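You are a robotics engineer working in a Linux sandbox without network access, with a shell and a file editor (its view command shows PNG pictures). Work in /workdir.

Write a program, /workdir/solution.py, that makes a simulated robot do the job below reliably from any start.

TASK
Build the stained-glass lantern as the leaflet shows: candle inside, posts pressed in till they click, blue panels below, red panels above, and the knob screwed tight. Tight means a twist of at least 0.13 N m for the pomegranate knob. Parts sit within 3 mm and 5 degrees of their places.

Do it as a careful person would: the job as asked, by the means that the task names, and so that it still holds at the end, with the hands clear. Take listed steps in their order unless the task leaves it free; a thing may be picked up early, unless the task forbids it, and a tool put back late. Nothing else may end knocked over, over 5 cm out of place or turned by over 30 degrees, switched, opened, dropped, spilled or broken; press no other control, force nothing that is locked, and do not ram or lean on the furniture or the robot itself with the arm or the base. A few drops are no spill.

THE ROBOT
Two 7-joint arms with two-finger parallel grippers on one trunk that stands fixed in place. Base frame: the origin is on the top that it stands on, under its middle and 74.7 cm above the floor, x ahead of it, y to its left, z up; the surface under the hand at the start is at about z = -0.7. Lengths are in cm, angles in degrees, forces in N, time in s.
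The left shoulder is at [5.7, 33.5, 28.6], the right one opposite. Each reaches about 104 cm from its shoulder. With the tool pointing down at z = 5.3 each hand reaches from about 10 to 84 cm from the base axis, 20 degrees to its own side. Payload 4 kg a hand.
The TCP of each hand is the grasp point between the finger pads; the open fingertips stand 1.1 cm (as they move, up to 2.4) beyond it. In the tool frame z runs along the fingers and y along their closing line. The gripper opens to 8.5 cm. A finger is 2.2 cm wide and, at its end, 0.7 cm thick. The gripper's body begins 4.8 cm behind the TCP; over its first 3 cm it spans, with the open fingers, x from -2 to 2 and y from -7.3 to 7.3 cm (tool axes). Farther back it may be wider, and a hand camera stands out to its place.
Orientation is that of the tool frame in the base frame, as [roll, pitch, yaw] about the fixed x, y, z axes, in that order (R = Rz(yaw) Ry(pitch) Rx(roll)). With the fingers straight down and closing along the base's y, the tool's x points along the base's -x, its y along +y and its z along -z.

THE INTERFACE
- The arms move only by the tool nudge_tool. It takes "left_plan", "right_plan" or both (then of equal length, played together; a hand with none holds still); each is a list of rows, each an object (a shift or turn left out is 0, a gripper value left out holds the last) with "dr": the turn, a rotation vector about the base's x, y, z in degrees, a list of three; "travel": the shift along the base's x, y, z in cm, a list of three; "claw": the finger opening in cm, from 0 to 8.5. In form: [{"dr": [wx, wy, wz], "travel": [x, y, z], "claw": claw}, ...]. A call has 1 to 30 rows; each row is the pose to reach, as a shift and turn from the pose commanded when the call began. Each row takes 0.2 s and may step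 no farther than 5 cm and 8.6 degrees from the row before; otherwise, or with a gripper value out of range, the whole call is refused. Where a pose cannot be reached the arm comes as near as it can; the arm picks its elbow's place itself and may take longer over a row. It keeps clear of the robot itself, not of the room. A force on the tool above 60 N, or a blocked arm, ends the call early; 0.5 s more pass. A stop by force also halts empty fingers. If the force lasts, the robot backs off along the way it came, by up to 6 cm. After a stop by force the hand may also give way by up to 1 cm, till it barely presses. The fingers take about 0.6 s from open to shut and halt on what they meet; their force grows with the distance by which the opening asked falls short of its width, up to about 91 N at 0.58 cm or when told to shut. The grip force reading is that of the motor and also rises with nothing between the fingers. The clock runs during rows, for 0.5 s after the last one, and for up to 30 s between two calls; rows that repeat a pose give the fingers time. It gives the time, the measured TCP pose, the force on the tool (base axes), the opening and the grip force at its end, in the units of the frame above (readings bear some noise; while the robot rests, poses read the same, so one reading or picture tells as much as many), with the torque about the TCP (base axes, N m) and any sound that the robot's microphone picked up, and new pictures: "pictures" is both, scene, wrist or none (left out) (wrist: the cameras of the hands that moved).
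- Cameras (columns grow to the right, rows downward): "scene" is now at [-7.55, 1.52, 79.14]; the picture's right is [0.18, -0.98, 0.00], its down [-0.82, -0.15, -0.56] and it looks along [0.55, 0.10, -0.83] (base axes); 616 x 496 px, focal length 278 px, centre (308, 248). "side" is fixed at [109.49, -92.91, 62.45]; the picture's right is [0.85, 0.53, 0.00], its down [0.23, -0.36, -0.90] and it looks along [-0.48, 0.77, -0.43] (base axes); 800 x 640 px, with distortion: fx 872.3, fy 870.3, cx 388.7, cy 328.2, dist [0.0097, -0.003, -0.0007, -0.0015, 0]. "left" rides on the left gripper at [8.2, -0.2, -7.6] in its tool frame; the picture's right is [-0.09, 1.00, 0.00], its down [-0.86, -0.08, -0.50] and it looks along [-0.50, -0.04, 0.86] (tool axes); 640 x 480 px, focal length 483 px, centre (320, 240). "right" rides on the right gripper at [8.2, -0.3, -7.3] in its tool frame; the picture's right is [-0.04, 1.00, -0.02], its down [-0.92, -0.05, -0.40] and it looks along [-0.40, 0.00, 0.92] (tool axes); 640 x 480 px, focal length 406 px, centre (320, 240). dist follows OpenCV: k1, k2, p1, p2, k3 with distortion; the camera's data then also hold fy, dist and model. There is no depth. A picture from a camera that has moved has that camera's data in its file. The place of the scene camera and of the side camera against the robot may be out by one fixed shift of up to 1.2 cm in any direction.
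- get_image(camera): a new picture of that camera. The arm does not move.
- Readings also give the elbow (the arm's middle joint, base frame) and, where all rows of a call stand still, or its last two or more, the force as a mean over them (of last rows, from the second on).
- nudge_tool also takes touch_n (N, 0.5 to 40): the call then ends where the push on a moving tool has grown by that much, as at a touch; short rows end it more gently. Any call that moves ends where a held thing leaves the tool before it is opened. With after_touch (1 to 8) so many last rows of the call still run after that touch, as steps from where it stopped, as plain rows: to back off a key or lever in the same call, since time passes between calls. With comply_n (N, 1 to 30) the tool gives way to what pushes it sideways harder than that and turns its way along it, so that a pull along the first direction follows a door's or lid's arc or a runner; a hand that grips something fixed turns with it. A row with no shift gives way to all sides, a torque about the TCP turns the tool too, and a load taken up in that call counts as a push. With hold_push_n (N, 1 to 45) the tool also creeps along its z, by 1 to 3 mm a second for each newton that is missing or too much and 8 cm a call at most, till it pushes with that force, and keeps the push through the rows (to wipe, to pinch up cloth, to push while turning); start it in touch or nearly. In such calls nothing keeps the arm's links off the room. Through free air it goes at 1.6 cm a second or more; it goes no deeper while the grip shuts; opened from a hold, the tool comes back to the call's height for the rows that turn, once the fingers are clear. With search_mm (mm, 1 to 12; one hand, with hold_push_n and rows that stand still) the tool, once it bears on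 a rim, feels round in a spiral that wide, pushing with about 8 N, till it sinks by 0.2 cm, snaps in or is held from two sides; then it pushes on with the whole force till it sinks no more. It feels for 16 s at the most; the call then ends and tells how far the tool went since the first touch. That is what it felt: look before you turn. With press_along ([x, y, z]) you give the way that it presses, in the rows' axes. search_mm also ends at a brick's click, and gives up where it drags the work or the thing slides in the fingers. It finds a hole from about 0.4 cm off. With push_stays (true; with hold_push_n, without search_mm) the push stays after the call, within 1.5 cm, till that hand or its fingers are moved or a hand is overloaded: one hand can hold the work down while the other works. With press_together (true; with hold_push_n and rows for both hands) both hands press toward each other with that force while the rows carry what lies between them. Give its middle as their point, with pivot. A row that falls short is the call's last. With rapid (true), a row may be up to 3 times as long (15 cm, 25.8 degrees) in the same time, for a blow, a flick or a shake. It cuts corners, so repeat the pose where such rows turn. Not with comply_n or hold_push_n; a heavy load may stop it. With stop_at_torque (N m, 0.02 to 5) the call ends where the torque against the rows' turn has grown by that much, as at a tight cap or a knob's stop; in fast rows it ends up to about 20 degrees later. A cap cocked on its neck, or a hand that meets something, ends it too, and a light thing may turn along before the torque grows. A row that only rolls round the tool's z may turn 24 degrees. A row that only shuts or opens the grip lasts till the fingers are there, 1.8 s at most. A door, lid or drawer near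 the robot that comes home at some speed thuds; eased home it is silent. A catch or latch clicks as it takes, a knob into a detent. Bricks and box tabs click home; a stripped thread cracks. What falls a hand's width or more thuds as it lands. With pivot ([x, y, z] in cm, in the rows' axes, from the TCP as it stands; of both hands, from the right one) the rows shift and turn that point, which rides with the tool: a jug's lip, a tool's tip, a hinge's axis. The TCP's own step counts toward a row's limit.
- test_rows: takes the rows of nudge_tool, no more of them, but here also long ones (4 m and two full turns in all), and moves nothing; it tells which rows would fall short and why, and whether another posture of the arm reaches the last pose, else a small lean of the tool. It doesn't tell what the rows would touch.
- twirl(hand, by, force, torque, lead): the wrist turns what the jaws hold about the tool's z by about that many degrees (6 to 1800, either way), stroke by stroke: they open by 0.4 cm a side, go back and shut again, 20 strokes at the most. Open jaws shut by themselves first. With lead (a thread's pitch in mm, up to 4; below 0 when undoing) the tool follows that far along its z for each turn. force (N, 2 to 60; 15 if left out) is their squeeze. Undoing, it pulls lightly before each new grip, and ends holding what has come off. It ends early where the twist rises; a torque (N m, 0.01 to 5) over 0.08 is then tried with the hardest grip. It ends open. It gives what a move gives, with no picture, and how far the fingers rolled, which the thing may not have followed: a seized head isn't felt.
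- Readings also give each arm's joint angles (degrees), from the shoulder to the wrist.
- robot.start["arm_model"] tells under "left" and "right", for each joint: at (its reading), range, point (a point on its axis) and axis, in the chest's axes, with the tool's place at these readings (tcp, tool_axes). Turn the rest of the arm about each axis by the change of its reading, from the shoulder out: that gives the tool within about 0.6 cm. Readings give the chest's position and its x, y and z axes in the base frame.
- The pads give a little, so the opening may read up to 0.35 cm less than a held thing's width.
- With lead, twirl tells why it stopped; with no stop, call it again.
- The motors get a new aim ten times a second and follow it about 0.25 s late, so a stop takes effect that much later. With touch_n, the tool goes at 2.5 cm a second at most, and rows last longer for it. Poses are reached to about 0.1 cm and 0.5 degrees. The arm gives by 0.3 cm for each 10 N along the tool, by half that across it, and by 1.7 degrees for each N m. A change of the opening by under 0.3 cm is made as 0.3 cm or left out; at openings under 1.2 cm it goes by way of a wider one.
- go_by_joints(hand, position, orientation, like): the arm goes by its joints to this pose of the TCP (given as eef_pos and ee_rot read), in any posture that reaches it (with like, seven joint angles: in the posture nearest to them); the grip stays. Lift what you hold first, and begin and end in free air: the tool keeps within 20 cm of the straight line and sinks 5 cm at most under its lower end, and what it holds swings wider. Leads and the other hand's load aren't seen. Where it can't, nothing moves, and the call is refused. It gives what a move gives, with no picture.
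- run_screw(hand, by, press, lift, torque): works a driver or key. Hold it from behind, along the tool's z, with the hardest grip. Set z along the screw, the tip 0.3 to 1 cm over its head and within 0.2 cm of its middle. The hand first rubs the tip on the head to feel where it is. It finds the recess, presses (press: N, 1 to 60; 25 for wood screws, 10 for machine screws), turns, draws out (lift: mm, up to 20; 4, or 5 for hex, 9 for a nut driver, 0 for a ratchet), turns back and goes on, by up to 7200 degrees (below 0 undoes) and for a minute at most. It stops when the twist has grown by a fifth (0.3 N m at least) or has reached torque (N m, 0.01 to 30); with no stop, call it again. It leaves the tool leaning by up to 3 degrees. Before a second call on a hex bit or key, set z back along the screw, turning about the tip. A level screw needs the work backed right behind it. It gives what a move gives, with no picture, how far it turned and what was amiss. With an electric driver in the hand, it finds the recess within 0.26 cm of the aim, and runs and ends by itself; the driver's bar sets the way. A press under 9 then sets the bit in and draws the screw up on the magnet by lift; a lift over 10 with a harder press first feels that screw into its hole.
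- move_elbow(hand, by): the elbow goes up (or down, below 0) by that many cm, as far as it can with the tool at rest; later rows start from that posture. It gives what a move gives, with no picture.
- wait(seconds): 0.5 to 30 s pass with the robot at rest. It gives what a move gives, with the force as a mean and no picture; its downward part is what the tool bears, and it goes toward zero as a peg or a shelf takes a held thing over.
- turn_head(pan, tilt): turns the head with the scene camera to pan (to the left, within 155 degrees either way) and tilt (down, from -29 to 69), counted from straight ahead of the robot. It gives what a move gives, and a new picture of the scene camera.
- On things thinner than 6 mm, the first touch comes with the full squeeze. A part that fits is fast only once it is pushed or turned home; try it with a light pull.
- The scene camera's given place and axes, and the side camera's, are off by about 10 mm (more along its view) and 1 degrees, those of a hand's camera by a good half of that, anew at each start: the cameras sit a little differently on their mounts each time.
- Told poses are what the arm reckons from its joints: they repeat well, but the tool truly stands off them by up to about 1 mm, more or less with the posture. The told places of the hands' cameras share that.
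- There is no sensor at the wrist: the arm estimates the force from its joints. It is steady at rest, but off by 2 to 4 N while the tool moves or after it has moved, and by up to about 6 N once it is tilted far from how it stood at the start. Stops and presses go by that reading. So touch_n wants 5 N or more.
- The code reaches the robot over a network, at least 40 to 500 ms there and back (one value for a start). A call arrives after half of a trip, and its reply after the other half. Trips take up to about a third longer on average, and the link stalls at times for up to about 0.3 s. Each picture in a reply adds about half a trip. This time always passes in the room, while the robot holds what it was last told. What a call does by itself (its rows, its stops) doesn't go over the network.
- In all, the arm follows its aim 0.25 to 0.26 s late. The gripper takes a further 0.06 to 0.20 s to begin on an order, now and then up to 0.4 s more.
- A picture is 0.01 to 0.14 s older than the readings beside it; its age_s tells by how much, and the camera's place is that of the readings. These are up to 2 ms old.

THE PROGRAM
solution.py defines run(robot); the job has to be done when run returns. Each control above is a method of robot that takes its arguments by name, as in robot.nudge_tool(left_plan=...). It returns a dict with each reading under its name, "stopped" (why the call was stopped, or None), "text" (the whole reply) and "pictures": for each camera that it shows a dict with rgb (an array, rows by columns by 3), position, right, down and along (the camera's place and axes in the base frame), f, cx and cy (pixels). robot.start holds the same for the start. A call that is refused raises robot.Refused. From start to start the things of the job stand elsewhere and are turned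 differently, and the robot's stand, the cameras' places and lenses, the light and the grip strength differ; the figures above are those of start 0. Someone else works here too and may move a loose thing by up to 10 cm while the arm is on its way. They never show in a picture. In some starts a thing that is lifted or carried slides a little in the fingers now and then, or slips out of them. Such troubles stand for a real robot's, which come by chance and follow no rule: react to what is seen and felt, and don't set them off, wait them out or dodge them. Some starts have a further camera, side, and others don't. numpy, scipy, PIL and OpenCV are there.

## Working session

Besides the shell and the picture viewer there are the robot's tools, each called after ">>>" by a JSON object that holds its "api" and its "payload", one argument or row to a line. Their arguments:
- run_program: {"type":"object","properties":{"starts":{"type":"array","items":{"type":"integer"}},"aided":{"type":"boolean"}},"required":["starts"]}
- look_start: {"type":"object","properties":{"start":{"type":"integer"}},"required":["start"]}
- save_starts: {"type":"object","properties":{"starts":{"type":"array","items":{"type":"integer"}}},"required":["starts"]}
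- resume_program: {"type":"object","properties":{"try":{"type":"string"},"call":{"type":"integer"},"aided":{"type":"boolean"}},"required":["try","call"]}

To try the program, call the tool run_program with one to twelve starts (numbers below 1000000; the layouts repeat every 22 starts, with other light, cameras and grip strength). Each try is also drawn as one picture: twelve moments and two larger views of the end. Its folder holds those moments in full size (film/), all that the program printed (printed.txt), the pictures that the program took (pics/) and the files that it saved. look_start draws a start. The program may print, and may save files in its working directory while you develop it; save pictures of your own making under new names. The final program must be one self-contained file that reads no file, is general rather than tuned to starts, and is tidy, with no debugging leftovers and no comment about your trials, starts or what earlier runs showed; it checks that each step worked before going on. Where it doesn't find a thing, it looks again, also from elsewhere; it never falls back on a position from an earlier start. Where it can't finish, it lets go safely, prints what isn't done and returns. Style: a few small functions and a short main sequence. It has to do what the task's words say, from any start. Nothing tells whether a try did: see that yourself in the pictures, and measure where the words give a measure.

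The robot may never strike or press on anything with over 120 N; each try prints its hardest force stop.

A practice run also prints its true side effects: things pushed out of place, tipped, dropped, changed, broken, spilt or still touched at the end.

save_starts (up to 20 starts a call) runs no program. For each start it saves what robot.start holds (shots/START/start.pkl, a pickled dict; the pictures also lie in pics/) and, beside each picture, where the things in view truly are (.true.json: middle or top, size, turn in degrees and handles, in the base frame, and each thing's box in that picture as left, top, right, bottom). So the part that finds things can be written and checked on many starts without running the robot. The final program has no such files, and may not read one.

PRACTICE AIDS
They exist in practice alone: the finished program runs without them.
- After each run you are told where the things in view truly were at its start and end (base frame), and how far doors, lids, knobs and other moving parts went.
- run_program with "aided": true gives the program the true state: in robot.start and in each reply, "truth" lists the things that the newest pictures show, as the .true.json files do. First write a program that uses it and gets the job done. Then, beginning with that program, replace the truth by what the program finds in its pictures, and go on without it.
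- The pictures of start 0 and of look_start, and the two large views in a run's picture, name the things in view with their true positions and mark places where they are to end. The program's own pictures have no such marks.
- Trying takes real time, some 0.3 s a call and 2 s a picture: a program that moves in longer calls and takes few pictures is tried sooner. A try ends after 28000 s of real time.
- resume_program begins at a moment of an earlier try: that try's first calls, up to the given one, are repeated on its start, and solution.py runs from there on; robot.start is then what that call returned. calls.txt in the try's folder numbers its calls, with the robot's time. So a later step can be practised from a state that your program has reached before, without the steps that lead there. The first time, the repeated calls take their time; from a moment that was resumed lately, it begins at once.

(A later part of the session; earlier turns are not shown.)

```bash
cd /workdir && wc -l src/*.py dev/*.py && cat src/10_geometry.py src/20_shapes.py src/25_parts.py
```

```text
    79 src/10_geometry.py
   139 src/20_shapes.py
   119 src/25_parts.py
   105 src/30_vision.py
    77 src/35_find.py
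    29 src/37_heights.py
   146 src/40_arm.py
    72 src/45_calibrate.py
   199 src/50_table.py
   170 src/60_plan.py
   308 src/70_job.py
    11 dev/cal0.py
    33 dev/cal1.py
    23 dev/cal2.py
    22 dev/cal3.py
    25 dev/cal4.py
    21 dev/cal5.py
    17 dev/cal6.py
    15 dev/cases.py
    15 dev/col.py
    27 dev/collect.py
     9 dev/det0.py
    27 dev/det1.py
    20 dev/det2.py
    10 dev/det3.py
    15 dev/det4.py
    16 dev/det5.py
    22 dev/det6.py
    12 dev/det7.py
     4 dev/ed.py
    34 dev/env.py
    24 dev/ex1.py
    25 dev/ex2.py
    35 dev/ex3.py
    30 dev/ex4.py
    21 dev/fing0.py
    14 dev/geo0.py
    16 dev/geo1.py
   108 dev/hooks.py
    31 dev/layouts.py
    42 dev/lib0.py
    10 dev/m.py
    19 dev/m_knob.py
    30 dev/m_panel.py
    19 dev/m_post.py
    26 dev/m_rail.py
    47 dev/mock.py
    25 dev/mock2.py
    50 dev/modelfit.py
    27 dev/models_old.py
    23 dev/plan0.py
    16 dev/plan1.py
    16 dev/rev.py
    15 dev/stats.py
    11 dev/t1.py
   109 dev/vis0.py
  2610 total
"""Builds the stained-glass lantern: candle, posts, blue panels, rails, red panels, frame, roof, knob.

Parts are found by fitting edge models to the hand cameras' pictures. Lengths are in cm, angles in
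degrees, and a pose is a 4 x 4 matrix in the robot's base frame unless said otherwise.
"""
from contextlib import suppress
from copy import copy
from dataclasses import dataclass
from functools import cache, cached_property
from itertools import chain, cycle, islice, product
from operator import itemgetter

import cv2
import numpy as np
from numpy.linalg import inv, norm
from scipy.spatial import ConvexHull, cKDTree
from scipy.spatial.transform import Rotation

UP = np.array([0.0, 0.0, 1.0])
DOWN = np.diag([-1.0, 1.0, -1.0, 1.0])  # the tool with its fingers straight down
CORNERS = [(1, 1), (-1, 1), (-1, -1), (1, -1)]
last = itemgetter(-1)


class Trouble(Exception):
    """A step did not work."""


# ---------------------------------------------------------------- geometry

def pose(shift=(0, 0, 0), turn=(0, 0, 0)):
    T = np.eye(4)
    T[:3, :3], T[:3, 3] = cv2.Rodrigues(np.radians(turn))[0], shift
    return T


def yawed(angle, shift=(0, 0, 0)):
    return pose(shift, (0, 0, angle))


def raised(T, height):
    return pose(height * UP) @ T


def placed(T, position):
    return pose(position - T[:3, 3]) @ T


def scaled(factor):
    return np.diag([factor, factor, factor, 1.0])


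def apply(T, points):
    return np.asarray(points) @ T[:3, :3].T + T[:3, 3]


def unit(v):
    return v / (norm(v, axis=-1, keepdims=True) + 1e-12)


def change(A, B):
    """Shift and rotation vector that lead from pose A to pose B."""
    return B[:3, 3] - A[:3, 3], Rotation.from_matrix(B[:3, :3] @ A[:3, :3].T).as_rotvec(degrees=True)


def near(A, B, distance, angle):
    shift, turn = change(A, B)
    return norm(shift) < distance and norm(turn) < angle


def swing(a, b):
    """The shortest rotation vector that takes direction a to direction b."""
    return unit(np.cross(a, b)) * np.degrees(np.arccos(np.clip(a @ b, -1, 1)))


def heading(v):
    return np.degrees(np.arctan2(v[1], v[0]))


# ---------------------------------------------------------------- shapes

def rect(a, b, z, x=0, y=0):
    return np.array([(x + i * a, y + j * b, z) for i, j in CORNERS], float)


def box(a, b, bottom, top, x=0, y=0):
    return np.r_[rect(a, b, bottom, x, y), rect(a, b, top, x, y)]


def slat(a, b, c):
    """A box about the origin whose four edges along x are bevelled."""
    return np.r_[box(a, b, 0.13 - c, c - 0.13), box(a, b - 0.1, -c, c)]


def ring(radius, z, x=0, y=0, n=24):
    a = np.arange(n) * 2 * np.pi / n
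    return np.c_[x + radius * np.cos(a), y + radius * np.sin(a), np.full(n, z)]


def lathe(*profile, n=24):
    return np.vstack([ring(radius, z, n=n) for radius, z in profile])


class Shape:
    """A union of convex pieces, with points along its edges and along outlines drawn on its faces.

    Sunken outlines, such as panes behind a lattice, show only when they are seen face-on.
    """

    def __init__(self, pieces, outlines=(), step=0.3, sunken=False):
        self.pieces, self.outlines, self.step, self.planes, edges = pieces, () if sunken else outlines, step, [], []
        for piece in pieces:
            hull = ConvexHull(piece)
            self.planes.append(np.unique(hull.equations.round(5), axis=0))
            for (i, k), j in np.ndenumerate(hull.neighbors):
                n1, n2 = hull.equations[[i, j], :3]
                if i < j and n1 @ n2 < 0.999:
                    edges.append((*piece[np.delete(hull.simplices[i], k)], n1, n2))
        for line in outlines:
            normal = unit(np.cross(line[1] - line[0], line[2] - line[1]))
            edges += [(a, b, normal, 0 * UP) for a, b in zip(line, np.roll(line, 1, 0))]
        rows = []
        for a, b, n1, n2 in edges:
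            n, along = max(round(norm(b - a) / step), min(3, int(norm(b - a) / 0.3) + 1)), unit(b - a)
            rows += [(a + (b - a) * (i + 0.5) / n, along, n1, n2) for i in range(n)]
        p, along, n1, n2 = np.transpose(rows, (1, 0, 2))
        keep = np.minimum(self.distance(p + .01 * n1 - .003 * n2), self.distance(p + .01 * n2 - .003 * n1)) > 0
        keep |= ~n2.any(1)
        self.points, self.along, self.n1, self.n2 = p[keep], along[keep], n1[keep], n2[keep]
        self.sunken = sunken & ~self.n2.any(1)

    @cached_property
    def skin(self):
        """Points scattered densely over the surface."""
        faces = np.vstack([piece[ConvexHull(piece).simplices] for piece in self.pieces])
        areas = norm(np.cross(faces[:, 1] - faces[:, 0], faces[:, 2] - faces[:, 0]), axis=1) / 2
        faces = faces.repeat(np.ceil(30 * areas).astype(int), 0)
        return (np.random.default_rng(0).dirichlet([1, 1, 1], len(faces))[:, :, None] * faces).sum(1)

    def resized(self, factor):
        shape = copy(self)
        shape.points, shape.skin = self.points * factor, self.skin * factor
        shape.pieces, shape.outlines = ([line * factor for line in lines] for lines in (self.pieces, self.outlines))
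        shape.planes = [planes * [1, 1, 1, factor] for planes in self.planes]
        return shape

    def distance(self, points):
        return np.min([(h[:, :3] @ points.T + h[:, 3:]).max(0) for h in self.planes], 0)

    def hides(self, points, eye):
        """Which of the points lie behind the shape as seen from the eye."""
        hidden, rays = np.zeros(len(points), bool), eye - points
        starts = points + 0.03 * unit(rays)
        for h in self.planes:
            slope = h[:, :3] @ rays.T + 1e-12
            t = -(h[:, :3] @ starts.T + h[:, 3:] + 1e-3) / slope
            hidden |= np.where(slope < 0, t, 0).max(0).clip(0) < np.where(slope > 0, t, 1).min(0).clip(None, 1)
        return hidden

    def behind(self, others):
        """This shape as partly hidden by (shape, pose) pairs."""
        screened = copy(self)
        screened.planes = self.planes + [planes @ inv(T) for shape, T in others for planes in shape.planes]
        return screened

    def sharpness(self, eye):
        """How surely each edge point shows: fully on a silhouette, less on a crease, where it depends on the light."""
        rays = unit(eye - self.points)
        front1, front2 = ((rays * n).sum(1) > 0.72 * self.sunken for n in (self.n1, self.n2))
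        return (front1 ^ front2) + 0.3 * (front1 & front2 & ((self.n1 * self.n2).sum(1) < 0.75))

    def visible(self, eye):
        i = np.flatnonzero(self.sharpness(eye))
        return i[~self.hides(self.points[i] + 0.25 * self.sunken[i, None] * self.n1[i], eye)]


def joined(members):
    """One shape made of (shape, pose) pairs."""
    return Shape([apply(T, p) for shape, T in members for p in shape.pieces],
                 [apply(T, p) for shape, T in members for p in shape.outlines], members[0][0].step)


def glazed(panes):
    """A panel with these panes on both faces."""
    return Shape([slat(4.27, 0.235, 3.3)], [apply(pose(turn=(a, 0, 0)), pane) for pane in panes for a in (90, -90)], 0.2, True)


def fingertip(width):
    """How far the fingertips stand beyond the TCP at this opening."""
    return np.sqrt(5.715 ** 2 - (width / 2 - 0.6) ** 2) - 3.29


def pads(width):
    """The two rounded finger pads in the tool frame, with the seams between their rubber and metal."""
    tip, w = fingertip(width), width / 2
    face = [(0.8, tip - 4, 0), (1.1, tip - 3.7, 0), *ring(0.55, 0, 0.55, tip - 0.55, n=16)]
    pad = np.array([(s * x, w + y, z) for (x, z, _), s, y in product(face, (1, -1), (0, 0.65))])
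    seam = rect(0.25, 1.6, 1.1, w + 0.4, tip - 2.1)[:, [2, 0, 1]]
    return Shape([pad, pad * [1, -1, 1]], [seam, seam[::-1] * [1, -1, 1]], step=0.15)


def fingers(width):
    """Pads, their backs and the links that carry them, as convex pieces in the tool frame."""
    tip, w = fingertip(width), width / 2
    link = np.r_[rect(1.4, 0.7, tip - 3.6, 0, w + 0.7), rect(1.5, 1.5, tip - 4.3, 0, w + 1.5), box(2, 3.2 + w / 9, -8, -5.8, 0, 3.2 + w / 9)]
    half = [box(1.1, 0.36, tip - 3.7, tip, 0, w + 0.36), box(0.8, 0.68, tip - 3.7, tip - 0.65, 0, w + 0.68), link]
    return half + [piece * [1, -1, 1] for piece in half]


@cache
def hand_points(width):
    """Points on the whole hand in the tool frame; its upper parts are taken a little larger than they are."""
    hand = Shape(fingers(width) + [
        box(2.2, 4.5, -10, -7), lathe((4.2, -9.7), (5, -17), (5.5, -36), n=12), box(2.3, 2, -13, -8.2, 8.1),
        box(1.5, 2.2, -12, -8.2, -4.4), box(4.4, 5, -17, -13.5, 4.4)], step=0.5)
    return np.r_[hand.points, hand.skin[::25]]


# ---------------------------------------------------------------- the kit at its nominal size

PITCH, BOARD, ARC = 4.92, 0.72, np.radians([0, 30, 60, 90])
FREE = (.5, .5, .5, 5, 5, 5)
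QUARTERS = [yawed(angle) for angle in (0, 90, 180, 270)]
BASE = Shape([np.vstack([box(a, a, 0.4 - h, 0.9 + h) for a, h in zip(6.95 + 0.4 * np.cos(ARC), 0.4 * np.sin(ARC))]),
              box(6.41, 6.41, 1, 2.8)],
             [rect(0.595, 0.595, 2.8, i * PITCH, j * PITCH) for i, j in CORNERS] + [ring(1.76, 2.8, n=36)], 0.4)
CANDLE = Shape([lathe((1.69, 0), (1.69, 4.9), n=36)])
POST = Shape([box(0.555, 0.555, 0, 1.3), box(0.47, 0.47, 1.25, 15.63),
              lathe((0.34, 15.5), (0.34, 16.25), (0.21, 16.47), n=12)]
             + [apply(T, np.r_[box(0.335, 0.335, 1.25, 15.44, 0.605, 0.605), rect(0.215, 0.215, 15.63, 0.615, 0.615)])
                for T in QUARTERS], step=0.6)
BLUE_PANEL = glazed([apply(yawed(22.5), ring(1.27, 0.05, n=8))] + [rect(0.76, 0.55, 0.05, 2.19 * i, 2 * j) for i, j in CORNERS])
RED_PANEL = glazed([ring(0.9, 0.05, 1.05 * i, 1.05 * j, 4) for i, j in CORNERS + [(-2, 0), (0, 0), (2, 0)]])
RAIL = Shape([box(3.82, 0.567, -0.567, 0.567), slat(4.29, 0.24, 0.55)], step=0.2)
FRAME = Shape([apply(T, box(6.12, 1.17, 0, 1.22, 0, 4.95)) for T in QUARTERS],
              [ring(0.39, 1.22, i * PITCH, j * PITCH, 12) for i, j in CORNERS], 0.4)
ROOF = Shape([np.r_[box(4.8, 4.8, 0.65, 0.9), rect(1.22, 1.22, 3.44)], box(3.6, 3.6, 0, 0.7),
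              lathe((1.125, 3.3), (1.125, 4.8)), lathe((0.21, 4.7), (0.21, 6.05), n=12)])
KNOB = Shape([lathe((0.88, 0), (1.215, 0.5), (1.34, 1.2), (1.19, 1.9), (1.02, 2.25), (0.38, 2.8)),
              lathe((0.36, 2.75), (0.62, 3.2), n=12)])
POST_BOARD = Shape([box(15.05, 14.1, 0, BOARD)] + [box(1.4, 1.4, 0.5, 2, -3.3, y) for y in (-9.9, -3.3, 3.3, 9.9)], step=1)
PANEL_BOARD = Shape([box(15.05, 14.1, 0, BOARD)]
                    + [box(0.85, 3.8, 0.5, 1.7, x, y) for x, y in product((-3.85, 1.45, 6.7, 12), (-6.45, 6.45))], step=1)
LEAFLET = Shape([np.r_[rect(0.1, 20, 0.2, 7.1), rect(0, 20, 25.6, -7.2)]], step=1)
PEDESTAL = Shape([lathe((6, 0), (6, 35), n=12), box(6.5, 6.5, 0, 1.5)], step=1)


@dataclass(eq=False)
class Grasp:
    """The tool's pose on a part, the part's width there, the opening to come with, and how poor a choice it is."""
    pose: np.ndarray
    width: float
    opening: float
    cost: float

    @cached_property
    def hand(self):
        """Points on the open and on the closed hand, in the tool frame."""
        closed = hand_points(round(self.width, 1))
        return np.r_[hand_points(round(self.opening, 1)), closed[closed[:, 2] > -3] - 0.15 * UP]


class Kind:
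    """A sort of thing at the kit's size.

    turns: the rotations that leave it the same. doubt: how freely it can stand, along and about its axes.
    grips: places for the pads' round ends (y is the closing line), each with the width there; the first is best.
    seats: its places in the frame of the lantern's base. entry: how far it sinks into a seat.
    """

    def __init__(self, name, scale, shape, turns=(), doubt=(), grips=(), leans=(), seats=(), entry=0):
        self.name, self.turns, self.doubt, self.entry, self.grasps = name, turns, doubt, entry * scale, []
        self.shape = shape.resized(scale)
        self.middle, self.seats = self.shape.points.mean(0), [placed(T, T[:3, 3] * scale) for T in seats]
        for (grip, width), lean, room in product(grips, leans, (2, 0.8, 0.4)):
            T = placed(grip, grip[:3, 3] * scale) @ pose(0.55 * abs(np.sin(np.radians(lean))) * UP, (0, lean, 0))
            T = T @ DOWN @ pose((0.55 - fingertip(width * scale)) * UP)
            cost = abs(lean) / 12 + min(3, norm((grip - grips[0][0])[:3, 3])) + (room < 1) + 4 * (room < 0.5)
            if width + room < 8:
                self.grasps.append(Grasp(T, width * scale, width * scale + room, cost))


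def kit(s):
    def sides(z, x=0):
        return [T @ pose((x, PITCH, z)) for T in QUARTERS]

    def across(x, y):
        return pose((x, y, 0), (-90, 0, 0))

    flips = [pose(turn=turn) for turn in ((0, 0, 0), (0, 0, 180), (180, 0, 0), (0, 180, 0))]
    round_, flat = [yawed(a) for a in range(0, 360, 30)], (.5, .5, .02, .1, .1, 5)
    small, wide = range(-40, 41, 10), [*range(-60, 61, 10), -90, 90]
    panel = [(pose((x, 0, z)), 0.48) for x, z in product((0, -1.2, 1.2, -2.2, 2.2), (2.1, 2.6))]
    panel += [(across(x, 0.33), 6.6) for x in (-1.5, 1.5, -2.3, 2.3, -3.2, 3.2)]
    rail = [(pose((x, 0, 0.15)), 1.13) for x in (0, -0.8, 0.8, -1.5, 1.5, -3, 3)]
    rail += [(across(x, 0.15), 1.13) for x in (-1.2, 1.2, -2.8, 2.8)]
    return {kind.name: kind for kind in [
        Kind("base", s, BASE, [pose()], flat, [(T @ yawed(a, (0, 4.05, 2.2)), 4.7) for T, a in product(QUARTERS, (0, 180))],
             small, [pose()]),
        Kind("candle", s, CANDLE, round_, flat, [(pose(3.1 * UP), 3.4)], wide, [pose(1.27 * UP)], 1.53),
        Kind("post", s, POST, QUARTERS, (.5, .5, .02, 2, 2, 5), [(pose((x, 0, 13.4)), 1.89) for x in (0, -0.3, 0.3)],
             wide, sides(1.55, PITCH), 1.25),
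        Kind("blue panel", s, BLUE_PANEL, flips, flat, panel, small, sides(6.1), 14.4),
        Kind("rail", s, RAIL, flips, (.5, .5, .5, .1, 5, 5), rail, small, sides(9.97), 7.8),
        Kind("red panel", s, RED_PANEL, flips, flat, panel, small, sides(13.83), 6.65),
        Kind("frame", s, FRAME, QUARTERS, FREE, [(yawed(a, (0, 4.95, 0.72)), 2.34) for a in (0, 180)], small,
             [pose(17.18 * UP)], 0.85),
        Kind("roof", s, ROOF, QUARTERS, FREE, [(yawed(a, 4.2 * UP), 2.25) for a in (0, 45)], small,
             [pose(17.78 * UP)], 0.65),
        Kind("knob", s, KNOB, round_, flat, [(pose(0.8 * UP), 2.66)], wide, [pose(22.58 * UP)], 1.3),
        Kind("post board", s, POST_BOARD), Kind("panel board", s, PANEL_BOARD),
        Kind("leaflet", 1, LEAFLET), Kind("pedestal", 1, PEDESTAL)]}


@dataclass(eq=False)
class Thing:
    kind: Kind
    pose: np.ndarray
    redness: float = 0.0

    @property
    def points(self):
        return apply(self.pose, self.kind.shape.points)

    @property
    def fallen(self):
        return abs(self.pose[2, 2]) < 0.8

    def variations(self):
        """The same thing slid along its length; a panel also tipped about its top."""
        along = self.pose[:3, np.ptp(self.kind.shape.points, axis=0).argmax()]
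        top = pose((*self.pose[:2, 3], self.points[:, 2].max()))
        moves = [pose(d * along) for d in np.linspace(-3.5, 3.5, 11)]
        moves += [top @ pose(turn=a * along) @ inv(top) for a in (-45, -25, -12, -6, 6, 12, 25, 45) if "panel" in self.kind.name]
        return [Thing(self.kind, move @ self.pose) for move in moves]
```

```bash
cd /workdir && cat src/30_vision.py src/35_find.py
```

```text
# ---------------------------------------------------------------- edge fitting

def camera_pose(picture):
    axes = np.transpose([picture[key] for key in ("right", "down", "along")])
    return pose(picture["position"], Rotation.from_matrix(axes).as_rotvec(degrees=True))


def sample(image, pixels):
    return cv2.remap(image, pixels.astype("f4"), None, cv2.INTER_LINEAR)


class View:
    """A hand camera's picture, with the tool pose it was taken from and a mask of what is in the way."""

    def __init__(self, picture, tool, mount, wood):
        self.tool, self.mount, self.wood = tool, mount, wood
        self.focal, self.centre = picture["f"], np.array([picture["cx"], picture["cy"]]) - 0.5
        self.image = cv2.GaussianBlur(picture["rgb"].astype("f4"), (0, 0), 0.8)
        self.mask_out([])

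    @property
    def camera(self):
        return self.tool @ self.mount

    def pixels(self, to_camera, points):
        q = apply(to_camera, points)
        return q[..., :2] / np.maximum(q[..., 2:], 0.3) * self.focal + self.centre

    def mask_out(self, pieces):
        """Hides convex pieces that are given in the tool frame."""
        mask = np.ones(self.image.shape[:2], "f4")
        for piece in pieces:
            cv2.fillConvexPoly(mask, cv2.convexHull(self.pixels(inv(self.mount), piece).astype("i4")), 0)
        self.mask = cv2.erode(mask, np.ones((9, 9)), borderValue=0)
        return self

    def colours(self, points):
        """The picture's colours at a grid of points, and which of them it shows."""
        pixels = self.pixels(inv(self.camera), points)
        return sample(self.image, pixels), sample(self.mask, pixels)

    def shows(self, points):
        return self.colours(points[None])[1].mean() > 0.6


def match_edges(shape, view, to_camera, reach):
    """Pairs each visible edge point with the picture's edge across it: points, pixels, normals, sharpness, weights."""
    eye = inv(to_camera)[:3, 3]
    i = shape.visible(eye)
    i = i[sample(view.mask, view.pixels(to_camera, shape.points)[None])[0, i] > 0.9]
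    if not len(i):
        return np.zeros((0, 3)), np.zeros((0, 2)), np.zeros((0, 2)), np.zeros(0), np.zeros(0)
    points = shape.points[i]
    pixels = view.pixels(to_camera, points)
    along = unit(view.pixels(to_camera, points + 0.01 * shape.along[i]) - pixels)
    across = along[:, ::-1] * [1, -1]
    offsets = np.arange(-reach - 1.5, reach + 1.6, 0.5)
    lines = pixels[:, None] + offsets[:, None] * across[:, None]
    colours = np.mean([sample(view.image, lines + k * along[:, None]) for k in (-1, 0, 1)], 0)
    steps = norm(colours[:, 4:] - colours[:, :-4], axis=2)
    before, at, after, offsets = steps[:, :-2], steps[:, 1:-1], steps[:, 2:], offsets[3:-3]
    contrast = at / (norm(colours[:, 3:-3], axis=2) + 40) * sample(view.mask, lines[:, 3:-3])
    weights = np.where((at >= before) & (at > after), contrast ** 2 / (contrast ** 2 + 0.06 ** 2), 0)
    best = np.arange(len(points)), (weights * np.exp(-0.5 * (offsets / reach) ** 2)).argmax(1)
    peak = 0.25 * (before - after)[best] / np.minimum((before - 2 * at + after)[best], -1e-6)
    pixels += (offsets[best[1]] + peak.clip(-0.3, 0.3))[:, None] * across
    return points, pixels, across, shape.sharpness(eye)[i], weights[best]


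def solve(terms, spread, reaches):
    """Finds the parameters q that lay shapes on the edges of views, and the share of edges that agree.

    A term is (shape, view, function from q and view to the shape's pose in that camera's frame).
    """
    spread = np.array(spread, float) + 1e-5
    q = np.zeros(len(spread))
    for reach in reaches:
        matches = [(view, place, *match_edges(shape, view, place(q, view), reach)) for shape, view, place in terms]
        sharpness, strength = (np.concatenate([match[k] for match in matches]) for k in (-2, -1))
        if len(strength) < 8:
            return q, 0.0

        def misses(q):
            return np.concatenate([((view.pixels(place(q, view), points) - pixels) * across).sum(1)
                                   for view, place, points, pixels, across, *_ in matches if len(points)])

        miss = misses(q)
        slopes = np.transpose([(misses(q + d) - miss) * 1e3 for d in np.diag(spread) * 1e-3])
        step = np.zeros(len(q))
        for width in np.geomspace(reach, max(0.8, reach / 4), 8):
            weight = sharpness * strength / (1 + ((miss + slopes @ step) / width) ** 2) ** 2
            step = -np.linalg.solve(slopes.T * weight @ slopes + np.eye(len(q)), slopes.T * weight @ miss + q / spread)
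        q = q + step * spread
    return q, np.average(strength * np.exp(-0.5 * ((miss + slopes @ step) / 0.8) ** 2), weights=sharpness)


def fit(shape, T, views, spread, reaches=(8, 5, 3, 2, 2)):
    """Refines a shape's pose and tells how well it fits. Spread is the doubt along and about its own axes."""
    def moved(q):
        return T @ pose(q[:3], q[3:])

    q, score = solve([(shape, view, lambda q, view: inv(view.camera) @ moved(q)) for view in views], spread, reaches)
    return moved(q), score


# ---------------------------------------------------------------- finding things

CELL = 0.15
# What a part's tint should be: weights for red, green and blue, and the least that they add up to.
COLOURS = {"candle": ((0, 0, 1), 0.35), "knob": ((1, -1, 0), 0.3), "rail": ((1, -2, 1), 0),
           "blue panel": ((-1, 0, 1), 0.3), "red panel": ((-1, 1, 0), 0.25)}


def level_grid(views, z):
    """Points in a level plane under the cameras."""
    eyes = np.array([view.camera[:3, 3] for view in views])
    (x0, y0, _), (x1, y1, _) = eyes.min(0) - 0.45 * eyes[0, 2], eyes.max(0) + 0.45 * eyes[0, 2]
    x, y = np.mgrid[x0:x1:CELL, y0:y1:CELL]
    return np.dstack([x, y, np.full(x.shape, z)])


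def evidence(views, grid):
    """What the views agree on in a level plane: edges (as vectors of twice their angle) and dark spots."""
    edges, lightest, count = 0, 0, 0.3
    for view in views:
        colours, shown = view.colours(grid)
        (dx, dy), light = np.gradient(colours, axis=(0, 1)), norm(colours, axis=2) + 40
        edge = ((dx + 1j * dy) ** 2).sum(2) / light ** 2
        edges, count = edges + shown * edge / (abs(edge) + 0.03 ** 2), count + shown
        lightest = np.maximum(lightest, light * shown)
    darkness = 1 - lightest / (cv2.blur(lightest, (35, 35)) + 1)
    return np.array([edges.real / count, edges.imag / count, np.tanh(3 * darkness)]) * (count > 2)


def candidates(shape, rest, views, yaws, count, dark=0):
    """The poses, turned and shifted from the resting pose, at which the shape's main outline shows best."""
    i = shape.visible(apply(inv(rest), 1000 * UP))
    points, along = apply(rest, shape.points[i]), shape.along[i] @ rest[:3, :3].T
    level = max((abs(points[:, 2] - z) < 0.15 for z in sorted(points[:, 2])), key=sum)
    grid = level_grid(views, points[level, 2].mean())
    points, along = points[level] @ [1, 1j, 0] / CELL, along[level] @ [1, 1j, 0]
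    fields, half, scores = evidence(views, grid), int(abs(points).max()) + 3, []
    for turn in np.exp(1j * np.radians(yaws)):
        cells, edge = (points * turn).round() + half * (1 + 1j), -(along * turn) ** 2
        templates = (np.histogram2d(cells.real, cells.imag, range(2 * half + 2), weights=weights)[0] / len(edge)
                     for weights in (edge.real, edge.imag, dark * abs(edge)))
        score = sum(cv2.filter2D(field, -1, template) for field, template in zip(fields, templates))
        scores.append(cv2.GaussianBlur(score, (0, 0), 0.7))
    best, which = np.max(scores, 0), np.argmax(scores, 0)
    peaks = np.argwhere((best == cv2.dilate(best, np.ones((13, 13)))) & (best > 0.15))
    peaks = sorted(map(tuple, peaks), key=lambda cell: -best[cell])[:count]
    return [yawed(yaws[which[cell]], grid[cell] * [1, 1, 0]) @ rest for cell in peaks]


def tints(views, points):
    """The logarithms of red, green and blue that the views show at these points, less those of the base's wood."""
    shown = [np.log(colours[mask > 0.9] + 10) - view.wood for view in views for colours, mask in [view.colours(points[None])]]
    return np.vstack(shown + [np.zeros(3)])


def off_colour(part, views):
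    """How far a part's colour is from what it should be. A fallen panel is judged by the panes beside its middle."""
    name, points = part.kind.name, (part.kind.shape.points + part.kind.middle) / 2
    if name not in COLOURS or "panel" in name and not part.fallen:
        return 0
    if "panel" in name:
        points = list(product((-2.4, -2, 2, 2.4), [0], (-0.3, 0, 0.3)))
    weights, least = COLOURS[name]
    return max(0, least - np.median(tints(views, apply(part.pose, points)) @ weights))


def redness(part, views):
    """Above zero for a red panel and below for a blue one. If it stands its colour tells, else the panes that fitted."""
    if part.fallen:
        return 1 if part.kind.name == "red panel" else -1
    glass = apply(part.pose, list(product(np.linspace(-3.3, 3.3, 24), [0], np.linspace(-1.5, 2.2, 12))))
    views = sorted((view for view in views if view.shows(glass)),
                   key=lambda view: abs(unit((view.camera - part.pose)[:3, 3]) @ part.pose[:3, 1]))
    red, green, blue = tints(views[-2:], glass).T
    return np.percentile(red - green, 75) + np.percentile(red - blue, 15) - 0.07
```

```bash
cd /workdir && cat src/37_heights.py src/40_arm.py src/45_calibrate.py
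```

```text
# ---------------------------------------------------------------- keeping clear

class Heights:
    """A map of how high the things on the table stand: as they are, and with room to spare round them."""

    def __init__(self, things, table):
        self.close = np.full((800, 1200), table, "f4")
        for thing in things:
            points = apply(thing.pose, thing.kind.shape.skin)
            np.maximum.at(self.close, self.cells(points), points[:, 2].astype("f4"))
        self.close = cv2.erode(cv2.dilate(self.close, np.ones((7, 7))), np.ones((5, 5)))
        self.roomy = cv2.dilate(self.close, cv2.getStructuringElement(cv2.MORPH_ELLIPSE, (15, 15)))
        self.travel = np.maximum(self.roomy, table + 6) + 1.5

    @staticmethod
    def cells(points):
        return tuple(((points[:, :2] + [15, 90]) / CELL).astype(int).clip(0, [799, 1199]).T)

    def bed(self, face):
        """The height at which the middle of a flat face comes to rest when it is let down, and its normal then."""
        middle, ground = face.mean(0), np.c_[face[:, :2], self.close[self.cells(face)]]
        planes = ConvexHull(np.r_[ground, [middle - 20 * UP]]).equations
        return min(((middle[2] - (n[:3] @ middle + n[3]) / n[2], n[:3]) for n in planes if n[2] > 0.1), key=itemgetter(0))

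    def gap(self, level, points):
        """How far the points stay above one of the maps."""
        return (points[:, 2] - level[self.cells(points)]).min()


# ---------------------------------------------------------------- arms

PLAIN_POSTURE = [-32, 1, 0, 89, 0, 90, 42]  # either arm's joint angles at home with the elbow up


class Arm:
    """One arm with its gripper and hand camera."""

    def __init__(self, robot, name):
        self.robot, self.name, self.side = robot, name, 1 if name == "left" else -1
        model = robot.start["arm_model"][name]
        shoulder, elbow, wrist = np.array(model["point"])[[1, 3, 5]]
        self.shoulder = shoulder + robot.start["chest position"]
        self.links = norm(elbow - shoulder), norm(wrist - elbow), norm(model["tcp"] - wrist)
        self.home = yawed(170 * self.side, (34, 50 * self.side, 40)) @ DOWN
        self.heard = ""
        self.read(robot.start)
        self.held = None  # a held thing has its pose in the tool frame
        self.told_mount = inv(self.pose) @ camera_pose(robot.start["pictures"][name])
        self.mount, self.wood = self.told_mount.copy(), np.zeros(3)  # all views share these, so they change in place

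    def read(self, reply):
        self.reply, self.width, self.torque = reply, reply[self.name + "_grip_width"], reply[self.name + "_moment"][2]
        self.joints = reply[self.name + "_joint angles"]
        self.heard += str(reply.get("heard") or "")
        turn = Rotation.from_euler("xyz", reply[self.name + "_ee_rot"], degrees=True)
        self.pose = pose(reply[self.name + "_eef_pos"], turn.as_rotvec(degrees=True))

    def look(self):
        picture = self.robot.get_image(camera=self.name)["pictures"][self.name]
        return View(picture, camera_pose(picture) @ inv(self.told_mount), self.mount, self.wood).mask_out(fingers(self.width))

    def look_from(self, T, **options):
        self.move(T, **options)
        return self.look()

    def over(self, position, yaw):
        """The tool pose that puts the camera at this place, looking straight down."""
        return yawed(yaw + 90, position) @ pose(turn=(180, 0, 0)) @ inv(self.mount)

    def wrist(self, T):
        """The wrist's place as seen from the shoulder."""
        return T[:3, 3] - self.links[2] * T[:3, 2] - self.shoulder

    def angles(self, T):
        """The tool's lean (a rotation vector), its yaw, and that yaw counted from the wrist's mid-range."""
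        lean = swing(-UP, T[:3, 2])
        middle = heading(self.wrist(T)) + 175 * self.side
        twist = (heading(-(pose(turn=-lean) @ T)[:3, 0]) - middle + 180) % 360 - 180
        return lean, middle + twist, twist

    def reaches(self, T, spare=0.0):
        wrist, (upper, lower, _) = self.wrist(T), self.links
        span = norm(wrist)
        if not 25.5 + spare < span < upper + lower - 1.6 - spare or T[2, 2] > -0.55 or T[1, 3] * self.side < -26:
            return False
        droop = np.degrees(np.arccos((lower ** 2 + span ** 2 - upper ** 2) / (2 * lower * span)))
        forearm = apply(pose(turn=droop * unit(np.cross(UP, wrist))), unit(wrist))
        return forearm @ T[:3, 2] > np.cos(np.radians(114 - 4 * spare)) and abs(self.angles(T)[2]) < 150 - 15 * spare

    def line(self, A, B, step=4.5):
        """Poses from A to B, turning the way round that the wrist allows."""
        (lean0, yaw0, _), (lean1, yaw1, _) = self.angles(A), self.angles(B)
        shift = B[:3, 3] - A[:3, 3]
        n = int(max(norm(shift) / step, (abs(yaw1 - yaw0) + norm(lean1 - lean0)) / 8)) + 1
        return [pose(A[:3, 3] + t * shift, lean0 + t * (lean1 - lean0)) @ yawed(yaw0 + t * (yaw1 - yaw0)) @ DOWN
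                for t in np.arange(1, n + 1) / n]

    def route(self, A, B, heights, width, held):
        """Poses that lead up from A, across everything in the way and down to B; none if out of reach."""
        points = hand_points(round(width, 1))
        if held:
            points = np.r_[points, apply(held.pose, held.kind.shape.points)]

        def clear_level(T):
            return T[2, 3] - heights.gap(heights.travel, apply(T, points))

        def lifted(T, level):
            return raised(T, max(0, level - T[2, 3]))

        def leg(A, B):
            level = max(map(clear_level, [A] + self.line(A, B, 1.5)))
            up, down = lifted(A, level), lifted(B, level)
            return self.line(A, up) + [up] + self.line(up, down) + [down] + self.line(down, B)

        nearer = [pose(0.4 * (self.home - T)[:3, 3] * [1, 1, 0]) @ T for T in (B, A)]
        detours = [[]] + [[lifted(T, clear_level(T))] for T in nearer]
        ways = (sum(map(leg, [A] + via, via + [B]), []) for via in detours)
        return next((way for way in ways if all(self.reaches(T, -0.3) for T in way)), [])

    def follow(self, poses, claw=None, **options):
        """Goes through the poses and tells whether it got to the last one."""
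        poses = [self.pose] + poses
        for i in range(1, len(poses), 30):
            rows = [dict(travel=shift.tolist(), dr=turn.tolist(), **({} if claw is None else {"claw": float(claw)}))
                    for shift, turn in (change(poses[i - 1], T) for T in poses[i:i + 30])]
            self.read(self.robot.nudge_tool(**{self.name + "_plan": rows}, **options))
            if self.held and ("left the tool" in self.reply["text"] or self.width < 0.15):
                self.held = None
                raise Trouble(f"a part slipped from the {self.name} hand")
            if self.reply["stopped"] or not near(poses[i + len(rows) - 1], self.pose, 1, 3):
                return False
        return True

    def move(self, T, step=4.5, **options):
        return self.follow(self.line(self.pose, T, step) + [T, T], **options)

    def travel(self, T, heights, claw=None):
        """Goes over the things on the table to T. If its joints run out on the way, it unwinds and tries again."""
        for _ in range(2):
            way = self.route(self.pose, T, heights, claw or self.width, self.held)
            if way and self.follow(way + [T, T], claw):
                return
            if way and self.reply["stopped"]:
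                break
            self.unwind()
        raise Trouble(f"the {self.name} arm could not get to {T[:3, 3].round()}")

    def lower(self, T, height):
        """Lowers the tool onto T from this height, slowly at both ends, till it touches; gives the height left."""
        levels = [height]
        while levels[-1] > -0.7:
            levels.append(levels[-1] - (0.5 if 1 < levels[-1] < height - 2 else 0.18))
        self.follow([raised(T, level) for level in levels], touch_n=6)
        return (self.pose - T)[2, 3]

    def grip(self, claw):
        self.follow([self.pose] * 2, claw)

    def roll_to(self, angle):
        """Turns the wrist's last joint to this angle."""
        turn = self.side * (angle - self.joints[6])
        self.follow([self.pose @ yawed(a) for a in np.linspace(0, turn, int(abs(turn) / 8) + 2)])

    def unwind(self):
        """Rises, turns the wrist to the middle of its range, goes home and takes a plain posture there."""
        self.move(raised(self.pose, self.home[2, 3] - self.pose[2, 3]))
        self.roll_to(0)
        self.move(self.home)
        if abs(self.joints[2]) > 25 and self.pose[2, 3] > self.home[2, 3] - 5:
            turn = Rotation.from_matrix(self.home[:3, :3]).as_euler("xyz", degrees=True)
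            with suppress(self.robot.Refused):
                self.read(self.robot.go_by_joints(hand=self.name, position=self.home[:3, 3].tolist(),
                                                  orientation=turn.tolist(), like=PLAIN_POSTURE))


# ---------------------------------------------------------------- hand cameras

def survey(arm, shift=0):
    """Pictures from above of this arm's half of the table."""
    places = [(x, y) for y, way in ((54, 1), (37, -1), (20, 1), (3, -1)) for x in (31, 46, 61)[::way]]
    return [arm.look_from(arm.over((x - shift, (y + shift) * arm.side, 48), 180), claw=8.5) for x, y in places]


def circle(arm, centre):
    """Pictures of one place, with the camera turned four ways."""
    away, views = unit((centre - arm.shoulder) * [1, 1, 0]), []
    for twist in (-125, -45, 45, 125):
        upright = arm.over(43 * UP, heading(away) + 175 * arm.side + twist)
        poses = [pose(centre, lean * np.cross(away, UP)) @ upright for lean in range(5, 30, 3)]
        views += [arm.look_from(T) for T in [T for T in poses if arm.reaches(T, 0.3)][:1]]
    return views


def align_with_fingers(arm, views):
    """Corrects the camera's place by where the fingers show; returns a picture of the fingers alone."""
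    still, shape = copy(views[0]).mask_out([]), pads(arm.width)
    still.image = np.median([view.image for view in views], 0)
    shifts = product(np.linspace(-1.2, 1.2, 8), np.linspace(-1.2, 1.2, 8), np.linspace(-2.8, 2.8, 9))
    fits = (fit(shape, still.tool @ pose(arm.mount[:3, :3] @ d), [still], (1, 1, 1, 0, 0, 0), (14, 8, 4, 2, 2))
            for d in shifts)
    arm.mount[:] = inv(max(fits, key=last)[0]) @ still.camera
    for view in views:
        view.mask_out(fingers(arm.width))
    return still


def spot_base(views):
    """The rough pose and size of the lantern's base, and how well it fits."""
    found = []
    for size in (0.96, 1, 1.04, 1.08):
        shape = BASE.resized(size)
        for T in candidates(shape, pose(-0.5 * UP), views, np.arange(0, 90, 3), 3):
            found.append((size, *fit(shape, T, views, (1, 1, 1, 0, 0, 3))))
    return max(found, key=last, default=(1, np.eye(4), 0))


def calibrate(arm):
    """Finds how the camera sits on the hand, from the fingers and the base: views, base pose, kit size."""
    for shift in (0, 5, -3):
        views = survey(arm, shift)
        still = align_with_fingers(arm, views)
        size, rough, _ = spot_base(views[6:])
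        around, tool = circle(arm, rough[:3, 3]), views[-2].tool

        def attempt(tilt):
            def unpack(q):
                fix = pose(q[:3], q[3:6] + tilt)
                return fix, placed(rough, apply(tool @ fix @ inv(tool), rough[:3, 3]) + q[6:9]) @ yawed(q[9]), size + q[10]

            def base_in(q, view):
                fix, T, s = unpack(q)
                return inv(view.tool @ fix @ view.mount) @ T @ scaled(s)

            terms = [(BASE, view, base_in) for view in views[6:] + around]
            terms.append((pads(arm.width), still, lambda q, view: inv(unpack(q)[0] @ view.mount)))
            q, score = solve(terms, [0.1] * 3 + [1] * 6 + [3, 0.03], (8, 6, 4, 3, 2, 2))
            return *unpack(q), score

        fix, base, size, score = max(map(attempt, product((-0.8, 0, 0.8), (-0.8, 0, 0.8), [0])), key=last)
        if score > 0.55:
            arm.mount[:] = fix @ arm.mount
            arm.wood += np.median(tints(views, apply(base, size * ring(3.3, 2.8, n=60))), 0)
            arm.move(arm.home)
            return views, base, size
    raise Trouble("the lantern's base was not found")
```

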